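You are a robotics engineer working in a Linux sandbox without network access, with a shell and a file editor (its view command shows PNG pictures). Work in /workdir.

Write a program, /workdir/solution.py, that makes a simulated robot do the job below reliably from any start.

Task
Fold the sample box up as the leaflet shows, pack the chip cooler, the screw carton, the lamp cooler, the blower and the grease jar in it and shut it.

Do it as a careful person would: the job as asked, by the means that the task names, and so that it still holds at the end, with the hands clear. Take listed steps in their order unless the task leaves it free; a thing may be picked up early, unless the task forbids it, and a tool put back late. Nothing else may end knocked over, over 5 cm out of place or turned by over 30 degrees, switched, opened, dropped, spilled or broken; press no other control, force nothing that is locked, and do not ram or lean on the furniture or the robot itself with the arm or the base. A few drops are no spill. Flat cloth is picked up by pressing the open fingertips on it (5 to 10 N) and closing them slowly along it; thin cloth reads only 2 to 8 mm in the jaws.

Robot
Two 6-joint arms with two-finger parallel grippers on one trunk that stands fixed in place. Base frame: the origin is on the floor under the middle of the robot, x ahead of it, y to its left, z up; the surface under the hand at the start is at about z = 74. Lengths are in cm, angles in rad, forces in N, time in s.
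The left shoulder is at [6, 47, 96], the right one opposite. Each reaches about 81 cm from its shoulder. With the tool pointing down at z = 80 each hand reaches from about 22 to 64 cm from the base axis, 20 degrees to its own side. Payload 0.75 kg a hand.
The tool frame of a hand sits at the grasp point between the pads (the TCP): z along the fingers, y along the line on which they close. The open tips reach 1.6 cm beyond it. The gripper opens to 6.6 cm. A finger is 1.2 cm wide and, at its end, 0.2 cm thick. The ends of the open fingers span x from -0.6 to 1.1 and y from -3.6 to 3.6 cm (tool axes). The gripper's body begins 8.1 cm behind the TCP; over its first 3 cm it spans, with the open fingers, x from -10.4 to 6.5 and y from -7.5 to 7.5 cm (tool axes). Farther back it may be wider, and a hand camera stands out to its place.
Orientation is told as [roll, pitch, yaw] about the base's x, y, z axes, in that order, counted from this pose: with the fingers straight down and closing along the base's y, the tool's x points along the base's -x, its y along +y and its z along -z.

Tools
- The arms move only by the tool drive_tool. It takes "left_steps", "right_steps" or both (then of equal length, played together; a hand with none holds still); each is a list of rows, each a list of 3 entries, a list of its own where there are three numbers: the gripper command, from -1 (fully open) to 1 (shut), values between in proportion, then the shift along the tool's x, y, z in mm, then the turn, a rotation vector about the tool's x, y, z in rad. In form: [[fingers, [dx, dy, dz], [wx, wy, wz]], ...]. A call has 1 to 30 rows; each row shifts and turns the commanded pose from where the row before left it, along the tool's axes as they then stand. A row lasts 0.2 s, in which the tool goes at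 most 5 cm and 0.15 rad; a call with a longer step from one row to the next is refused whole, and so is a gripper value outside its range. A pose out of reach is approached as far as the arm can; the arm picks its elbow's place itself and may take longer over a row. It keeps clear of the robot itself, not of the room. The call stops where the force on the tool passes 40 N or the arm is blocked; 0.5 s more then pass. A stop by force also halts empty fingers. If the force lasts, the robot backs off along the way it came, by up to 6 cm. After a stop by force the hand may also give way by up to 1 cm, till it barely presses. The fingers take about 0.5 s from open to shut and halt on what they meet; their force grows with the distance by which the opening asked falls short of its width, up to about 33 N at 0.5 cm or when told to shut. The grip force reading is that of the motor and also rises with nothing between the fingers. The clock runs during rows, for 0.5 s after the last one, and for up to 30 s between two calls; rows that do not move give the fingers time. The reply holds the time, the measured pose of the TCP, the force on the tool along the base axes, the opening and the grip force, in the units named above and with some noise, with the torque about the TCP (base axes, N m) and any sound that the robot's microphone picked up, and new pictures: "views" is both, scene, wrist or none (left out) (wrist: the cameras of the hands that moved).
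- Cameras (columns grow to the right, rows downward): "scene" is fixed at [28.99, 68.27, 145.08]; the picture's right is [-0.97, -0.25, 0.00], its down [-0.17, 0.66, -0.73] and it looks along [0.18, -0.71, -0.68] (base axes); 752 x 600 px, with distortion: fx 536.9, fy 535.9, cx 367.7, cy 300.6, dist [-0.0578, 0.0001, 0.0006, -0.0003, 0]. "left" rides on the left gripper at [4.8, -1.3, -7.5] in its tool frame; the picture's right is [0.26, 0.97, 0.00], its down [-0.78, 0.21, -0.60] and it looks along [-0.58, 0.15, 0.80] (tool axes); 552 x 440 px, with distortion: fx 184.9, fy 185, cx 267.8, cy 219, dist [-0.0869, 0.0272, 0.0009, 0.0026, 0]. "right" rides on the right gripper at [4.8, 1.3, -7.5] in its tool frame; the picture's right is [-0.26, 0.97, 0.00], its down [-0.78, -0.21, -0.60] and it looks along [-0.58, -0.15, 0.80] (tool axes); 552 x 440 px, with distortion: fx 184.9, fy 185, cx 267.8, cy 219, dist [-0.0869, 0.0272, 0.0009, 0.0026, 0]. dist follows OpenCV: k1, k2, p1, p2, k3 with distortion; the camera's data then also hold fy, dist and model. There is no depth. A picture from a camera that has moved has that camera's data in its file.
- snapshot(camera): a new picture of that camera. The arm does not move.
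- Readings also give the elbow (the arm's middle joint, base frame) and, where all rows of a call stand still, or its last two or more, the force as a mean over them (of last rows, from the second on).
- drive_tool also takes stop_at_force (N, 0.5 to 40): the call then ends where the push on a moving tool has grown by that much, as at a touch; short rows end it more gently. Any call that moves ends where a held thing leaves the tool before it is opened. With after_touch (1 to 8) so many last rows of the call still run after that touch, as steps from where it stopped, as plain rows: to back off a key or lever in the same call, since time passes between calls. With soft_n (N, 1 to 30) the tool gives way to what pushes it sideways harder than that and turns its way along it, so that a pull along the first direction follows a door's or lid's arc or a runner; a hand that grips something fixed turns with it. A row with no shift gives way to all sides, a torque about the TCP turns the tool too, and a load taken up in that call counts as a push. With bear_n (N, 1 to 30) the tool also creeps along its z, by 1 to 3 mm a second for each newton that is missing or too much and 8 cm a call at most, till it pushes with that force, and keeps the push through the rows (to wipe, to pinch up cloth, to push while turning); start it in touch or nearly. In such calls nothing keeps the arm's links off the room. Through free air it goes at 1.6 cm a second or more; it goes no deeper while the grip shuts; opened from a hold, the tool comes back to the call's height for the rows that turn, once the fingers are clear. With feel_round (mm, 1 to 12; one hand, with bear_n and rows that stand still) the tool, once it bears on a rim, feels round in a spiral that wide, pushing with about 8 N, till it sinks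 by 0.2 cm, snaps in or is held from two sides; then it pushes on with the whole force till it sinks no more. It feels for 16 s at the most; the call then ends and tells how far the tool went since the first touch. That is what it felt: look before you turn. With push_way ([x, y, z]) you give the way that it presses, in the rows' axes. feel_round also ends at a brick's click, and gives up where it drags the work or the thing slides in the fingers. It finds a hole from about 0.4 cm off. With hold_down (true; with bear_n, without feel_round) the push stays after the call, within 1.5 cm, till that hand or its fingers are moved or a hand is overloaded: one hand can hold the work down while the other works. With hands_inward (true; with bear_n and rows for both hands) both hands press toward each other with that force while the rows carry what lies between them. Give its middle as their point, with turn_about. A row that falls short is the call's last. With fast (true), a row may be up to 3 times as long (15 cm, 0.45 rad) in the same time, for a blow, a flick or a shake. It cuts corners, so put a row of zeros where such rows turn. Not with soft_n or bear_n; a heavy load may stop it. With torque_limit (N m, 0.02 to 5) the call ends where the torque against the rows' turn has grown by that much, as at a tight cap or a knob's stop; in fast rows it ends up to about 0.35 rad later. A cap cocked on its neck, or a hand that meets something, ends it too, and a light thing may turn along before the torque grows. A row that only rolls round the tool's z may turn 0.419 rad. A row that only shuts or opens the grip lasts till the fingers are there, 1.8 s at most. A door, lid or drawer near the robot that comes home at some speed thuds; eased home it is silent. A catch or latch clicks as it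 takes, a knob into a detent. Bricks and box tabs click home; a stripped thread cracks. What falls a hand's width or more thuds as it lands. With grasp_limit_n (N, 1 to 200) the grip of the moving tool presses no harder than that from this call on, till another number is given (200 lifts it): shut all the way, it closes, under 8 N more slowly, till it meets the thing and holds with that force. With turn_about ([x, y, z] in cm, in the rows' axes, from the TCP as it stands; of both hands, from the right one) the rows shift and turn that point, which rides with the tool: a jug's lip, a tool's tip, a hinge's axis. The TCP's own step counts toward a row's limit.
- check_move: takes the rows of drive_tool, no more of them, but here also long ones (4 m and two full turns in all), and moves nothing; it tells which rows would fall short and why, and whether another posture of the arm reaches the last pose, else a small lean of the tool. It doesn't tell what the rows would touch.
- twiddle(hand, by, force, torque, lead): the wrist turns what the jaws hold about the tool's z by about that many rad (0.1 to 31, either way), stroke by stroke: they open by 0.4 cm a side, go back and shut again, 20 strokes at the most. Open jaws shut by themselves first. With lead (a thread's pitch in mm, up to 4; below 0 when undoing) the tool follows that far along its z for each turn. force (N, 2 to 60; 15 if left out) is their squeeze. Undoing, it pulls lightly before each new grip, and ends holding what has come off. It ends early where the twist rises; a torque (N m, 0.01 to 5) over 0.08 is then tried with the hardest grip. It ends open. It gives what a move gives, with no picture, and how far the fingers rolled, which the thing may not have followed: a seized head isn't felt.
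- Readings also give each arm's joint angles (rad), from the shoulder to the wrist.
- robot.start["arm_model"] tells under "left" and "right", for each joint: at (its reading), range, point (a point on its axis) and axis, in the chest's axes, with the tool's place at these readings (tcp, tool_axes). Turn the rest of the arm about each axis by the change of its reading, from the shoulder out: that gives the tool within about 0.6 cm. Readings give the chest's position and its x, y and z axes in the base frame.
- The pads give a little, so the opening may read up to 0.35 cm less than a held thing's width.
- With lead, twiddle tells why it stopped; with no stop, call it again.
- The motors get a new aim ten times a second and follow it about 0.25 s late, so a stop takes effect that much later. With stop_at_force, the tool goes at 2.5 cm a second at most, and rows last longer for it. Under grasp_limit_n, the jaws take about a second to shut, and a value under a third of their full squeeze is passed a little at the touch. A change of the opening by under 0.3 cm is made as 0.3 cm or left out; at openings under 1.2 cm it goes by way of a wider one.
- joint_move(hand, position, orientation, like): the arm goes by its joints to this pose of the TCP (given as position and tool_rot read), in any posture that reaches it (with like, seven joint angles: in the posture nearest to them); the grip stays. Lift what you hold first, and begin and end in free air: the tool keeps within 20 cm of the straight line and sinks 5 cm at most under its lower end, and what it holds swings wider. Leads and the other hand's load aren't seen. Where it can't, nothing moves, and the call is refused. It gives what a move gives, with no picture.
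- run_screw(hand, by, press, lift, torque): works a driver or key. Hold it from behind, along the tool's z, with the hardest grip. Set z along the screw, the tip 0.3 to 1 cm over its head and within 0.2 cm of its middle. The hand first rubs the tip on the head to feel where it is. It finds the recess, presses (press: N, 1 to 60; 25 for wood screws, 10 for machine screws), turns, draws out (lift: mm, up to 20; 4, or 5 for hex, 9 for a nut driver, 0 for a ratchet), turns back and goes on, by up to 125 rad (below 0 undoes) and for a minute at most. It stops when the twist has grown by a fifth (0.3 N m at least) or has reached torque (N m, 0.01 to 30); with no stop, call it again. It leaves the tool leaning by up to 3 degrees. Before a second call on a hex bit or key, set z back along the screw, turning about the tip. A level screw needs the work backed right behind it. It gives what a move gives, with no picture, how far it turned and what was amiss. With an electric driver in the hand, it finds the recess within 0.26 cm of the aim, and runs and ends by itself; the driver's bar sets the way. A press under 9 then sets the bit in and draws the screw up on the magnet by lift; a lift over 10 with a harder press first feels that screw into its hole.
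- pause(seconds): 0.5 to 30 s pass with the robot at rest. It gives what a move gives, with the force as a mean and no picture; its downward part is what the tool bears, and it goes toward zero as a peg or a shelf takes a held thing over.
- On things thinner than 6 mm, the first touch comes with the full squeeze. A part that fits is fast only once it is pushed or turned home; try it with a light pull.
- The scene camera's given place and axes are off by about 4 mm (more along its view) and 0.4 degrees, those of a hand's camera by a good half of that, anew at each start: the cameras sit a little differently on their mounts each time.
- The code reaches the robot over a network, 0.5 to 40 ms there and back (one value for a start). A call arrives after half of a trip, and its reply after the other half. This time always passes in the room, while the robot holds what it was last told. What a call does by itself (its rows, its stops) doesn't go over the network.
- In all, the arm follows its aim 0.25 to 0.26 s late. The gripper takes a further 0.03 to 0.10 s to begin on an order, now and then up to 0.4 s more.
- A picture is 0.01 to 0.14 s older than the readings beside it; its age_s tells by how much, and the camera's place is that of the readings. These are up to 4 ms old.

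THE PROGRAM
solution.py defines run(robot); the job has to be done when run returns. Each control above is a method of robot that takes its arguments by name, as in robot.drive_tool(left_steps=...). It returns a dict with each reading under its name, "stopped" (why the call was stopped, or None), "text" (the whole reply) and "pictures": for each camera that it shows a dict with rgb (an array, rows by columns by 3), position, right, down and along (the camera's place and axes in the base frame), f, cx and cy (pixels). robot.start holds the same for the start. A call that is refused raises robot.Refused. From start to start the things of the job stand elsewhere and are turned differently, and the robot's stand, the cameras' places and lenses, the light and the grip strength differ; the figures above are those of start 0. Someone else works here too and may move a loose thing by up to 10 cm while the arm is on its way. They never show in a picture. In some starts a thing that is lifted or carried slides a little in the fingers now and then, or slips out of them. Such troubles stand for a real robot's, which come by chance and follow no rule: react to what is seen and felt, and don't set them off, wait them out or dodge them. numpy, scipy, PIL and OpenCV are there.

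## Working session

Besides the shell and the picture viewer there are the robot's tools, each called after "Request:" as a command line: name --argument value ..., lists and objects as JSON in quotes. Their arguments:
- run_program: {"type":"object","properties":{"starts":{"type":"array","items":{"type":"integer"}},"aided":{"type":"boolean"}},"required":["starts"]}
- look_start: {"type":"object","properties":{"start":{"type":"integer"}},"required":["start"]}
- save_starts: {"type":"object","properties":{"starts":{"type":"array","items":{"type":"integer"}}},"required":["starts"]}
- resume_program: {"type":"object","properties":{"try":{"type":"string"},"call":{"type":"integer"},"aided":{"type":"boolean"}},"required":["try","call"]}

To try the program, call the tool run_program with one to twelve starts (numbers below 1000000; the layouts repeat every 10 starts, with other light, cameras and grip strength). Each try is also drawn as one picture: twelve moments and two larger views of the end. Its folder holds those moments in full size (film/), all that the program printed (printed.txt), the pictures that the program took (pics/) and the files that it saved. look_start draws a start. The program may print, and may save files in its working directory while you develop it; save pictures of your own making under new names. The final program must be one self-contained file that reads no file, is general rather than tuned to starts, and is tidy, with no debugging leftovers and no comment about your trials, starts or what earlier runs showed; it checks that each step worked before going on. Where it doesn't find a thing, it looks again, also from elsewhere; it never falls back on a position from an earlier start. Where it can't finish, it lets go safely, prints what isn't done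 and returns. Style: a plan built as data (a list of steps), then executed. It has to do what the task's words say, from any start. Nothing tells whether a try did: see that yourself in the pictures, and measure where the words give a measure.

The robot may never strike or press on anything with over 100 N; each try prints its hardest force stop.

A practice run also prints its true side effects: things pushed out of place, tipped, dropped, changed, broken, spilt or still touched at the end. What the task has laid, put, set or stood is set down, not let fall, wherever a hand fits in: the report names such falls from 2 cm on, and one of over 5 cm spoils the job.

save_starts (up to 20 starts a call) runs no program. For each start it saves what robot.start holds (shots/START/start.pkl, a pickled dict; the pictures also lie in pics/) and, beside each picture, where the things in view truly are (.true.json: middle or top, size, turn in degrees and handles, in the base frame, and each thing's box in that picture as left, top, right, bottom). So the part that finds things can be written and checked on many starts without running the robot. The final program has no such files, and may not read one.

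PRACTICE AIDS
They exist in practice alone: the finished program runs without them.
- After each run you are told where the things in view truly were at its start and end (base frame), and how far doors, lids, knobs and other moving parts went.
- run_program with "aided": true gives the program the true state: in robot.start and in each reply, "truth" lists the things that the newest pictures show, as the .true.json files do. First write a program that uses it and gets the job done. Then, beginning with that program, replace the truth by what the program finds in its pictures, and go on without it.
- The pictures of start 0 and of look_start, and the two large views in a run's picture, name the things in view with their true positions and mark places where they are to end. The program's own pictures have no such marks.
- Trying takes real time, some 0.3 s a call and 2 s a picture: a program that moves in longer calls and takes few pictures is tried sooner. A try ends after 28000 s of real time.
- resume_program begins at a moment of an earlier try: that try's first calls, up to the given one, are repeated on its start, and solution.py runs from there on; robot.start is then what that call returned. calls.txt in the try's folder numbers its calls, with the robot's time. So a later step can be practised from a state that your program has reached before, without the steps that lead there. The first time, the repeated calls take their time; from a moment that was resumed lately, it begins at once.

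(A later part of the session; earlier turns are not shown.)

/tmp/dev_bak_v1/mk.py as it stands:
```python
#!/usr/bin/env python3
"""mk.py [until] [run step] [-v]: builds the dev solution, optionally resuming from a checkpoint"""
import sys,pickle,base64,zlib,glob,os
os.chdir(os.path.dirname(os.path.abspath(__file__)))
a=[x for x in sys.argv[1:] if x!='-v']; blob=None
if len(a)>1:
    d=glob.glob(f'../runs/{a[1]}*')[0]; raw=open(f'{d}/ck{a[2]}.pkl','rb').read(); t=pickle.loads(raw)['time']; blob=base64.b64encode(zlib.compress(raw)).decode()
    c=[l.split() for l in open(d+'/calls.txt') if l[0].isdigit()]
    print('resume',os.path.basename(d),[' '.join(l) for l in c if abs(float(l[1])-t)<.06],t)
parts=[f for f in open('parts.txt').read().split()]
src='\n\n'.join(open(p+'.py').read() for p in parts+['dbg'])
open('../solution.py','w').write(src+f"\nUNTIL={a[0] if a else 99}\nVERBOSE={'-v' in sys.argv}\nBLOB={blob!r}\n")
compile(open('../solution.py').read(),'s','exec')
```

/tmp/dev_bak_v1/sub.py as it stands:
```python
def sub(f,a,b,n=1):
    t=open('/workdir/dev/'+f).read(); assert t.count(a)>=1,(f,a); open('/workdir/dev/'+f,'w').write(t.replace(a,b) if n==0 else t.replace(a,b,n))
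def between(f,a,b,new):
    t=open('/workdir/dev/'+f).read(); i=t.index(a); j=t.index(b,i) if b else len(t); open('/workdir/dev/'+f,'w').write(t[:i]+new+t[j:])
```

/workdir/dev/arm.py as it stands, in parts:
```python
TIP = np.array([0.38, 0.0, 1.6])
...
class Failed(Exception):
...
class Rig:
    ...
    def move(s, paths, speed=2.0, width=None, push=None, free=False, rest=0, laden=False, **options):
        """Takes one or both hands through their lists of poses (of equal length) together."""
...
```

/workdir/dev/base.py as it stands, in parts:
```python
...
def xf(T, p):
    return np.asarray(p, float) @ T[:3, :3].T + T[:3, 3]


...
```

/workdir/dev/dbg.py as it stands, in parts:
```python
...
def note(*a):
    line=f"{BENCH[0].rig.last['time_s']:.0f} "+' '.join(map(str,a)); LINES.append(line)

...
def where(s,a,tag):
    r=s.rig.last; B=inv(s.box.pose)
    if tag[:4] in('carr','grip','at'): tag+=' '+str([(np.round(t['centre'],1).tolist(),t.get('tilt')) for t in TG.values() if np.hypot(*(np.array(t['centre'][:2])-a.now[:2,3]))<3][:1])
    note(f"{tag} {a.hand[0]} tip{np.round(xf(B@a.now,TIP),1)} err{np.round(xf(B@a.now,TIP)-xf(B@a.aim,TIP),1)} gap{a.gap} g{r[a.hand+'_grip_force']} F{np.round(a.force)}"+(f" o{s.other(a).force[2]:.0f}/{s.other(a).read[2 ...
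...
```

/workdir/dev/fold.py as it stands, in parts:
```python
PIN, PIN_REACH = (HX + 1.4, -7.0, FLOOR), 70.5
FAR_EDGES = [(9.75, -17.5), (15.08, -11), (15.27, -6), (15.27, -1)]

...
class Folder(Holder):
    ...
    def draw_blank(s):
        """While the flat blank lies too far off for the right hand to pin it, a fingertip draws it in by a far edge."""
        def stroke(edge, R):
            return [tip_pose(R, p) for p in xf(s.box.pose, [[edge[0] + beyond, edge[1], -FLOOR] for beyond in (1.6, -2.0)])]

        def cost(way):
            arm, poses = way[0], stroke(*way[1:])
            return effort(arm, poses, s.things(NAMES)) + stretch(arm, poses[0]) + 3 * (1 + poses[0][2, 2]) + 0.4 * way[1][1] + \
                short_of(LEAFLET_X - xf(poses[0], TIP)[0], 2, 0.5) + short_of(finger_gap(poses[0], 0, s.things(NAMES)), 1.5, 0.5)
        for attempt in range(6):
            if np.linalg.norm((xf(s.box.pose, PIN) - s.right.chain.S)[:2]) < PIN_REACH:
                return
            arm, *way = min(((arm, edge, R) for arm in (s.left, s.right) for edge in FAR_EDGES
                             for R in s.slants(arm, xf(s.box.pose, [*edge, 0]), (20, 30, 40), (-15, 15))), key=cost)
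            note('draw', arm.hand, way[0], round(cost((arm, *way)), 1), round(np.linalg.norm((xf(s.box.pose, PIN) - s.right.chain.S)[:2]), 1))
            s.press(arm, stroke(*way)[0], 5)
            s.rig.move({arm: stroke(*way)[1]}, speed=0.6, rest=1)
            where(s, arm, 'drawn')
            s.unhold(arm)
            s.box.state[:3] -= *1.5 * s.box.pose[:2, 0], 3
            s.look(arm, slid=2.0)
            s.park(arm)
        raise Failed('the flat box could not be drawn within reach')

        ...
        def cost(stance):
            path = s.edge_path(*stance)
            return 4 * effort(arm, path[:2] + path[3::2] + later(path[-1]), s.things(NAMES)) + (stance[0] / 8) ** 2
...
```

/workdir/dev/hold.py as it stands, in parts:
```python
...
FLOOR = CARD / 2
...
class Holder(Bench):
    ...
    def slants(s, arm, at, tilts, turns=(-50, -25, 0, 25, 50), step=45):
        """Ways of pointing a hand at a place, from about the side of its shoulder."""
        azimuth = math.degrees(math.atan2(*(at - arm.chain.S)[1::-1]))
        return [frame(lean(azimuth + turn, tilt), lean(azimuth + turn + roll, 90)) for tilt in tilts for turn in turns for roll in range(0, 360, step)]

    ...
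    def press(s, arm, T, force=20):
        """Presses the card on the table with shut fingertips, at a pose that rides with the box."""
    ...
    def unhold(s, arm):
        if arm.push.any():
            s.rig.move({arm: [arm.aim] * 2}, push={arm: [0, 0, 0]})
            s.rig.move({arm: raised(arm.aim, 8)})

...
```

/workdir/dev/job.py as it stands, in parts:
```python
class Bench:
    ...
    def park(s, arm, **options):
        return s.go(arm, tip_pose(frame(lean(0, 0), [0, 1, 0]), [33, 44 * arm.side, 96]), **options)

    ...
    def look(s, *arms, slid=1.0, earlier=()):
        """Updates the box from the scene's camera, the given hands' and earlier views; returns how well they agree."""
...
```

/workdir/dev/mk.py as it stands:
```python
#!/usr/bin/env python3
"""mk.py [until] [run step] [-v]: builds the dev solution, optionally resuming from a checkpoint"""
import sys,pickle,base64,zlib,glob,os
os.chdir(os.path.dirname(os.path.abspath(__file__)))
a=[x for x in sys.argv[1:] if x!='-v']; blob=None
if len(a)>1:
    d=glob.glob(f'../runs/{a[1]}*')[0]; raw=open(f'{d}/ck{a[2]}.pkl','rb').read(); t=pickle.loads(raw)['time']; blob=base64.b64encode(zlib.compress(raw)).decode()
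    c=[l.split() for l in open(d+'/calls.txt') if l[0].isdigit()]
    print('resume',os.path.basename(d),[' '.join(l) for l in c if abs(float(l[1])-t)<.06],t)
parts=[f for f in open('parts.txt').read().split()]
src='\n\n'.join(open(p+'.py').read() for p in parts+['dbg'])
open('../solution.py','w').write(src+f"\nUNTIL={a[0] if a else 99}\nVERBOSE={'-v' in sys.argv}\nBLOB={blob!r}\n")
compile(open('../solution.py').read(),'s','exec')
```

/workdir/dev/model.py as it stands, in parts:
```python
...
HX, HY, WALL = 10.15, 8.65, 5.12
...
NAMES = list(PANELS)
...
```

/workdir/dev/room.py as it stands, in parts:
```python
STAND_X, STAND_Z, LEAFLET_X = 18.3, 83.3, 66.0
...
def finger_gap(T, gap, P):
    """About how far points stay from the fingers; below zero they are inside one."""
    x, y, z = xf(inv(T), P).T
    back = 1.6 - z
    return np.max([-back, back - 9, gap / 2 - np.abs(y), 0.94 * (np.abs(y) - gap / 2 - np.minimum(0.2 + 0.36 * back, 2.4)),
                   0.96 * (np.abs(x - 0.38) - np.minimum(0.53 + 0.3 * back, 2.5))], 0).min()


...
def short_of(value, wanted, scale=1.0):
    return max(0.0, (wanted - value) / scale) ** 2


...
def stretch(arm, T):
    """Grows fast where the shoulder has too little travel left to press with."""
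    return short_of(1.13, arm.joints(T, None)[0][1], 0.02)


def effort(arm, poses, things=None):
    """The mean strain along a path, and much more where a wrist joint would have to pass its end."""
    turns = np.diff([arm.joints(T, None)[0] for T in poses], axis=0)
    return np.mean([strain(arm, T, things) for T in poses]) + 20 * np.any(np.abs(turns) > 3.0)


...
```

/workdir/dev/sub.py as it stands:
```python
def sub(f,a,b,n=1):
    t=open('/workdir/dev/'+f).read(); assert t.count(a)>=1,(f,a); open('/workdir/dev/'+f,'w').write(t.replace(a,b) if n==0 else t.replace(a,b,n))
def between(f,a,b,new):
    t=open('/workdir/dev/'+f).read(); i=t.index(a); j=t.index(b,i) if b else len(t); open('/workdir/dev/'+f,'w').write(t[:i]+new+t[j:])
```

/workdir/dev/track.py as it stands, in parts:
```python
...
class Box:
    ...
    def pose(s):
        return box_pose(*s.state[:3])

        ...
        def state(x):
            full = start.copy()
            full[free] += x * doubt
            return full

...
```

```bash
cp /tmp/final_v1.py /workdir/solution.py; cd /workdir/runs; for d in 130_start41*; do echo "--- $d $(tr '\n' ' ' < $d/printed.txt)"; echo "stops in staging: $(sed -n '1,/== 1 /p' $d/notes.txt | grep -c '^[0-9]* STOP ')  after: $(sed -n '/== 1 /,$p' $d/notes.txt | grep -c '^[0-9]* STOP ')"; sed -n '/== 3 /,$p' $d/notes.txt | grep -E ' draw | stance |SETBACK|ODD|^[0-9]+ STOP|END' | cut -c1-130 | head -12; done
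```

```text
--- 130_start410 blank now at [47.3  6.4 21.5] for yaw 22 after 4 
stops in staging: 0  after: 0
277 draw left (15.27, -1) 1.0 75.0
296 draw right (9.75, -17.5) -4.9 72.8
314 draw right (9.75, -17.5) -5.6 71.2
333 stance (3, -1) 2.0
422 END n83 f28 nF-1 fF1 | ch[ -6.9 -45.3   1.1] sc[ -2.2 -54.3   1. ] la[  5.9 -45.9   1.1] bl[ 14.3 -42.5   0.9] gr[ 10.8 -58.9 
--- 130_start411 blank now at [46.2  6.6 25.9] for yaw 26 after 5 
stops in staging: 2  after: 0
288 draw left (15.27, -6) 0.4 75.0
307 draw right (9.75, -17.5) -4.4 72.9
326 draw right (9.75, -17.5) -5.7 71.0
345 stance (0, -1) 2.8
436 END n84 f28 nF-1 fF1 | ch[ -4.7 -43.    1.1] sc[  0.8 -55.6   1. ] la[  4.9 -47.    1.1] bl[ 19.2 -42.    0.9] gr[ 15.1 -58.1 
--- 130_start412 blank now at [51.4  7.2 20.9] for yaw 22 after 4 
stops in staging: 0  after: 0
266 draw left (15.27, -1) 61.2 78.3
286 draw left (15.27, -1) 16.3 76.1
304 draw right (9.75, -17.5) -3.6 74.0
324 draw right (9.75, -17.5) -5.5 72.3
342 draw right (9.75, -17.5) -5.9 70.8
361 stance (3, -1) 2.0
451 END n84 f27 nF-1 fF1 nB-1 | ch[ -6.4 -48.8   1.1] sc[  4.6 -53.    1. ] la[  7.9 -44.2   1.1] bl[ 18.8 -41.    0.9] gr[ 16.1 -
--- 130_start413 blank now at [49.   8.4 20.6] for yaw 22 after 8 
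stops in staging: 5  after: 0
378 draw left (15.27, -1) 7.7 77.3
396 draw left (15.27, -1) 0.7 75.0
415 draw right (9.75, -17.5) -5.5 72.6
433 draw right (9.75, -17.5) -5.9 71.0
452 stance (0, -1) 3.2
541 END n83 f28 fF1 | ch[ -7.4 -44.    1.1] sc[ -5.8 -56.    1. ] la[  6.3 -43.9   1.1] bl[ 14.8 -42.2   0.9] gr[ 12.9 -59.7   1.3
--- 130_start415 blank now at [50.7  8.6 18. ] for yaw 17 after 6 
stops in staging: 2  after: 0
296 draw left (15.27, -1) 44.5 78.0
315 draw left (15.27, -1) 7.0 75.7
334 draw right (9.75, -17.5) -4.7 73.8
353 draw right (9.75, -17.5) -5.8 72.2
372 draw right (9.75, -17.5) -6.1 70.8
390 stance (3, -1) 2.0
481 END n84 f28 fF1 | ch[  0.7 -46.5   1.1] sc[  8.9 -55.2   1. ] la[  9.6 -41.4   1.1] bl[ 20.1 -41.3   0.9] gr[  8.1 -48.3   1.3
--- 130_start416 blank now at [53.4  7.6  7.9] for yaw 8 after 4 
stops in staging: 0  after: 0
263 draw right (9.75, -17.5) 61.6 77.2
272 ODD drive_tool {'right hand out of reach, approached as far as the arm can': 'row 3 (row 3: joint 2 at its end (1 is at the sh
283 draw right (9.75, -17.5) -1.5 75.8
302 draw right (9.75, -17.5) -5.3 74.6
321 draw right (9.75, -17.5) -5.9 73.3
339 draw right (9.75, -17.5) -6.2 72.1
377 draw right (9.75, -17.5) -6.6 70.8
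415 SETBACK the flat box could not be drawn within reach
435 stance (3, -1) 2.1
467 stance (4.5, -1) 2.2
545 END n84 f28 nF-1 fF1 | ch[ -3.  -46.7   1.1] sc[  8.8 -57.    1. ] la[  7.1 -46.5   1.1] bl[ 20.5 -39.9   0.9] gr[ 15.8 -58.9 
--- 130_start417 blank now at [52.   6.2  7.1] for yaw 9 after 2 
stops in staging: 0  after: 0
232 draw right (9.75, -17.5) 3.5 75.3
251 draw right (9.75, -17.5) -5.4 73.8
269 draw right (9.75, -17.5) -6.0 72.4
287 draw right (9.75, -17.5) -6.3 71.2
312 stance (3, -1) 2.0
342 stance (1.5, -1) 2.1
422 END n84 f28 nF-1 fF1 | ch[ -3.  -42.    1.1] sc[ -1.1 -54.1   1. ] la[  8.3 -43.6   1.1] bl[ 16.9 -43.2   0.9] gr[ 22.5 -53.  
```

```bash
cd /workdir/dev; python3 - <<'E'
from sub import *
sub('fold.py','''PIN, PIN_REACH = (HX + 1.4, -7.0, FLOOR), 70.5
FAR_EDGES =''','''# Where the far side is pinned, and how far from its shoulder the right hand can still press on it.
PIN, PIN_REACH = (HX + 1.4, -7.0, FLOOR), 70.5
# Points on the blank's far edges by which it can be drawn in; those at the front also turn it the right way.
FAR_EDGES =''')
between('fold.py','''        def cost(way):
            arm, poses = way[0]''','''        raise Failed('the flat box could not be drawn''','''        def cost(arm, edge, R):
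            poses, things = stroke(edge, R), s.things(NAMES)
            room = short_of(LEAFLET_X - xf(poses[0], TIP)[0], 2, 0.5) + short_of(finger_gap(poses[0], 0, things), 1.5, 0.5)
            return effort(arm, poses, things) + stretch(arm, poses[0]) + room + 3 * (1 + R[2, 2]) + 0.4 * edge[1]
        for attempt in range(8):
            if np.linalg.norm((xf(s.box.pose, PIN) - s.right.chain.S)[:2]) < PIN_REACH:
                return
            ways = [(arm, edge, R) for arm in (s.left, s.right) for edge in FAR_EDGES
                    for R in s.slants(arm, xf(s.box.pose, [*edge, 0]), (20, 30, 40), (-15, 15))]
            arm, edge, R = min(ways, key=lambda way: cost(*way))
            note('draw', arm.hand, edge, round(cost(arm, edge, R), 1), round(np.linalg.norm((xf(s.box.pose, PIN) - s.right.chain.S)[:2]), 1))
            s.press(arm, stroke(edge, R)[0], 5)
            s.rig.move({arm: stroke(edge, R)[1]}, speed=0.6, rest=1)
            where(s, arm, 'drawn')
            s.unhold(arm)
            s.box.state[:3] -= np.r_[1.5 * s.box.pose[:2, 0], 3]
            s.look(arm, slid=2.0)
            s.park(arm)
''')
E
echo "$(cat parts.main) exp" > parts.txt; ./mk.py 6 130_start410 3; cp parts.main parts.txt
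```

```text
resume 130_start410 ['117 276.8 s drive_tool'] 276.8
```

Request:
resume_program --try "130_start410" --call 117 --aided true

```text
start 410: the program ran to its end; ended at 450 s after 109 calls; force stops 0; side effects: none; picture: runs/131_start410/film.png
truly, at the start (base frame, cm): sample box middle [41.3, 3.5, 74.1], turned 4.0 degrees; chip cooler middle [34.8, -24.4, 75.2], turned -83.0 degrees; sample box inside top [41.3, 3.7, 74.3], turned 4.0 degrees; screw carton middle [39.9, -33.1, 75.1], turned -101.0 degrees; lamp cooler middle [47.6, -24.3, 75.2], turned -84.0 degrees; blower middle [55.8, -20.5, 75.0], turned -103.0 degrees; grease jar middle [53.2, -37.1, 75.4], turned -64.0 degrees; sample box left side middle [28.6, 2.6, 74.1], turned to 0.0 degrees (shut 90.0, open 0.0); sample box front wall middle [42.1, -7.7, 74.1], turned to -0.0 degrees (shut 90.0, open 0.0); sample box left front ear middle [29.4, -8.6, 74.1], turned to -0.0 degrees (shut 90.0, open 0.0); sample box back wall middle [40.6, 14.7, 74.1], turned to -0.0 degrees (shut 90.0, open 0.0); sample box left back ear middle [27.9, 13.8, 74.1], turned to 0.0 degrees (shut 90.0, open 0.0); sample box wall top middle [42.3, -10.6, 74.1], turned to -0.0 degrees (shut 90.0, open 0.0); sample box inner wall middle [42.5, -13.4, 74.1], turned to -0.0 degrees (shut 90.0, open 0.0); sample box right side middle [54.0, 4.4, 74.1], turned to 0.0 degrees (shut 90.0, open 0.0); sample box right front ear middle [54.8, -6.9, 74.1], turned to -0.0 degrees (shut 90.0, open 0.0)
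truly, at the end (base frame, cm): sample box middle [39.3, 21.5, 74.2], turned 3.0 degrees; chip cooler middle [34.8, -24.4, 75.2], turned -83.0 degrees; sample box inside top [39.3, 21.6, 74.3], turned 3.0 degrees; screw carton middle [39.9, -33.1, 75.1], turned -101.0 degrees; lamp cooler middle [47.6, -24.3, 75.2], turned -84.0 degrees; blower middle [55.8, -20.5, 75.0], turned -103.0 degrees; grease jar middle [53.2, -37.1, 75.4], turned -64.0 degrees; sample box left side middle [28.9, 21.0, 76.7], turned to 83.6 degrees (shut 90.0, open 0.0); sample box left back ear middle [28.3, 32.1, 76.7], turned to -1.0 degrees (shut 90.0, open 0.0); sample box left front ear middle [29.4, 9.7, 76.7], turned to -0.9 degrees (shut 90.0, open 0.0); sample box back wall middle [38.8, 32.7, 74.2], turned to -0.0 degrees (shut 90.0, open 0.0); sample box front wall middle [39.8, 10.2, 74.2], turned to 0.7 degrees (shut 90.0, open 0.0); sample box wall top middle [40.0, 7.4, 74.2], turned to 0.2 degrees (shut 90.0, open 0.0); sample box left lid wing middle [26.6, 43.1, 74.2], turned to -0.0 degrees (shut 90.0, open 0.0); sample box inner wall middle [40.1, 4.5, 74.3], turned to 0.0 degrees (shut 90.0, open 0.0); sample box right side middle [51.7, 22.0, 75.4], turned to 28.1 degrees (shut 90.0, open 0.0)
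truly, parts that move: sample box left side turns from 90 (shut) to 0 (open) degrees: 0 at the start, -0.1 to 140.4 on the way, 83.6 at the end; sample box front wall turns from 90 (shut) to 0 (open) degrees: -0 at the start, -0 to 3.1 on the way, 0.7 at the end; sample box left front ear turns from 90 (shut) to 0 (open) degrees: -0 at the start, -9.1 to 0.1 on the way, -0.9 at the end; sample box back wall turns from 90 (shut) to 0 (open) degrees: -0 at the start, -1.8 to 8.1 on the way, -0 at the end; sample box left back ear turns from 90 (shut) to 0 (open) degrees: 0 at the start, -9.3 to 0 on the way, -1 at the end; sample box wall top turns from 90 (shut) to 0 (open) degrees: -0 at the start, -0 to 0.2 on the way, 0.2 at the end; sample box inner wall turns from 90 (shut) to 0 (open) degrees: -0 at the start, -0 to -0 on the way, 0 at the end; sample box right side turns from 90 (shut) to 0 (open) degrees: 0 at the start, 0 to 52.6 on the way, 28.1 at the end
```

```bash
cd /workdir/dev; grep -E ' draw | stance |SETBACK|ODD|^[0-9]+ STOP|END' ../runs/131_start410/notes.txt | cut -c1-110; ./fin.py; cp ../solution.py /tmp/final_v2.py; md5sum ../solution.py; wc -l ../solution.py; diff /tmp/final_v1.py ../solution.py; grep -nE "note\(|where\(|open\(|pickle|truth" ../solution.py; python3 -m pyflakes ../solution.py 2>&1 | head
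```

```text
277 draw left (15.27, -1) 1.0 75.0
296 draw right (9.75, -17.5) -5.0 72.6
315 draw right (9.75, -17.5) -5.7 71.0
333 stance (0, -1) 2.3
364 stance (1.5, -1) 2.1
450 END n84 f28 fF1 | ch[ -6.9 -45.6   1.1] sc[ -2.3 -54.6   1. ] la[  5.9 -46.2   1.1] bl[ 14.3 -42.8   0.9] 
write-only attrs []
2299 lines
d15c13d0b133a3639f6cf7cf3ccb7231  ../solution.py
2299 ../solution.py
1017a1018,1022
> def stretch(arm, T):
>     """Grows fast where the shoulder has too little travel left to press with."""
>     return short_of(1.13, arm.joints(T, None)[0][1], 0.02)
> 
> 
1305c1310
<             return (strain(arm, T, things) + short_of(body_gap(T, arm.side, swept), 6, 1.5)
---
>             return (strain(arm, T, things) + stretch(arm, T) + short_of(body_gap(T, arm.side, swept), 6, 1.5)
1400a1406,1411
> # Where the far side is pinned, and how far from its shoulder the right hand can still press on it.
> PIN, PIN_REACH = (HX + 1.4, -7.0, FLOOR), 70.5
> # Points on the blank's far edges by which it can be drawn in; those at the front also turn it the right way.
> FAR_EDGES = [(9.75, -17.5), (15.08, -11), (15.27, -6), (15.27, -1)]
> 
> 
1414a1426,1450
>     def draw_blank(self):
>         """While the flat blank lies too far off for the right hand to pin it, a fingertip draws it in by a far edge."""
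>         def stroke(edge, R):
>             return [tip_pose(R, p)
>                     for p in xf(self.box.pose, [[edge[0] + beyond, edge[1], -FLOOR] for beyond in (1.6, -2.0)])]
> 
>         def cost(arm, edge, R):
>             poses, things = stroke(edge, R), self.things(NAMES)
>             room = (short_of(LEAFLET_X - xf(poses[0], TIP)[0], 2, 0.5)
>                     + short_of(finger_gap(poses[0], 0, things), 1.5, 0.5))
>             return effort(arm, poses, things) + stretch(arm, poses[0]) + room + 3 * (1 + R[2, 2]) + 0.4 * edge[1]
>         for attempt in range(8):
>             if np.linalg.norm((xf(self.box.pose, PIN) - self.right.chain.S)[:2]) < PIN_REACH:
>                 return
>             ways = [(arm, edge, R) for arm in (self.left, self.right) for edge in FAR_EDGES
>                     for R in self.slants(arm, xf(self.box.pose, [*edge, 0]), (20, 30, 40), (-15, 15))]
>             arm, edge, R = min(ways, key=lambda way: cost(*way))
>             self.press(arm, stroke(edge, R)[0], 5)
>             self.rig.move({arm: stroke(edge, R)[1]}, speed=0.6, rest=1)
>             self.unhold(arm)
>             self.box.state[:3] -= np.r_[1.5 * self.box.pose[:2, 0], 3]
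>             self.look(arm, slid=2.0)
>             self.park(arm)
>         raise Failed('the flat box could not be drawn within reach')
> 
1419c1455
<         spot = xf(self.box.pose, [HX + 1.4, -7.0, FLOOR])
---
>         spot = xf(self.box.pose, PIN)
2234a2271
>     Step('bring the flat box within reach', Job.draw_blank),
381:            self.way = np.where(turning, np.sign(q - at), self.way)
382:            at = np.where(turning, q, at)
761:        uv = np.argwhere(crest)[:, ::-1]
769:        return d.astype(np.float32), (x > 30.3) & (x < np.where(aside < 24, 65, 72)) & (aside < 61)
774:        at = np.argwhere(slope > least)
python3.13: No module named pyflakes
```

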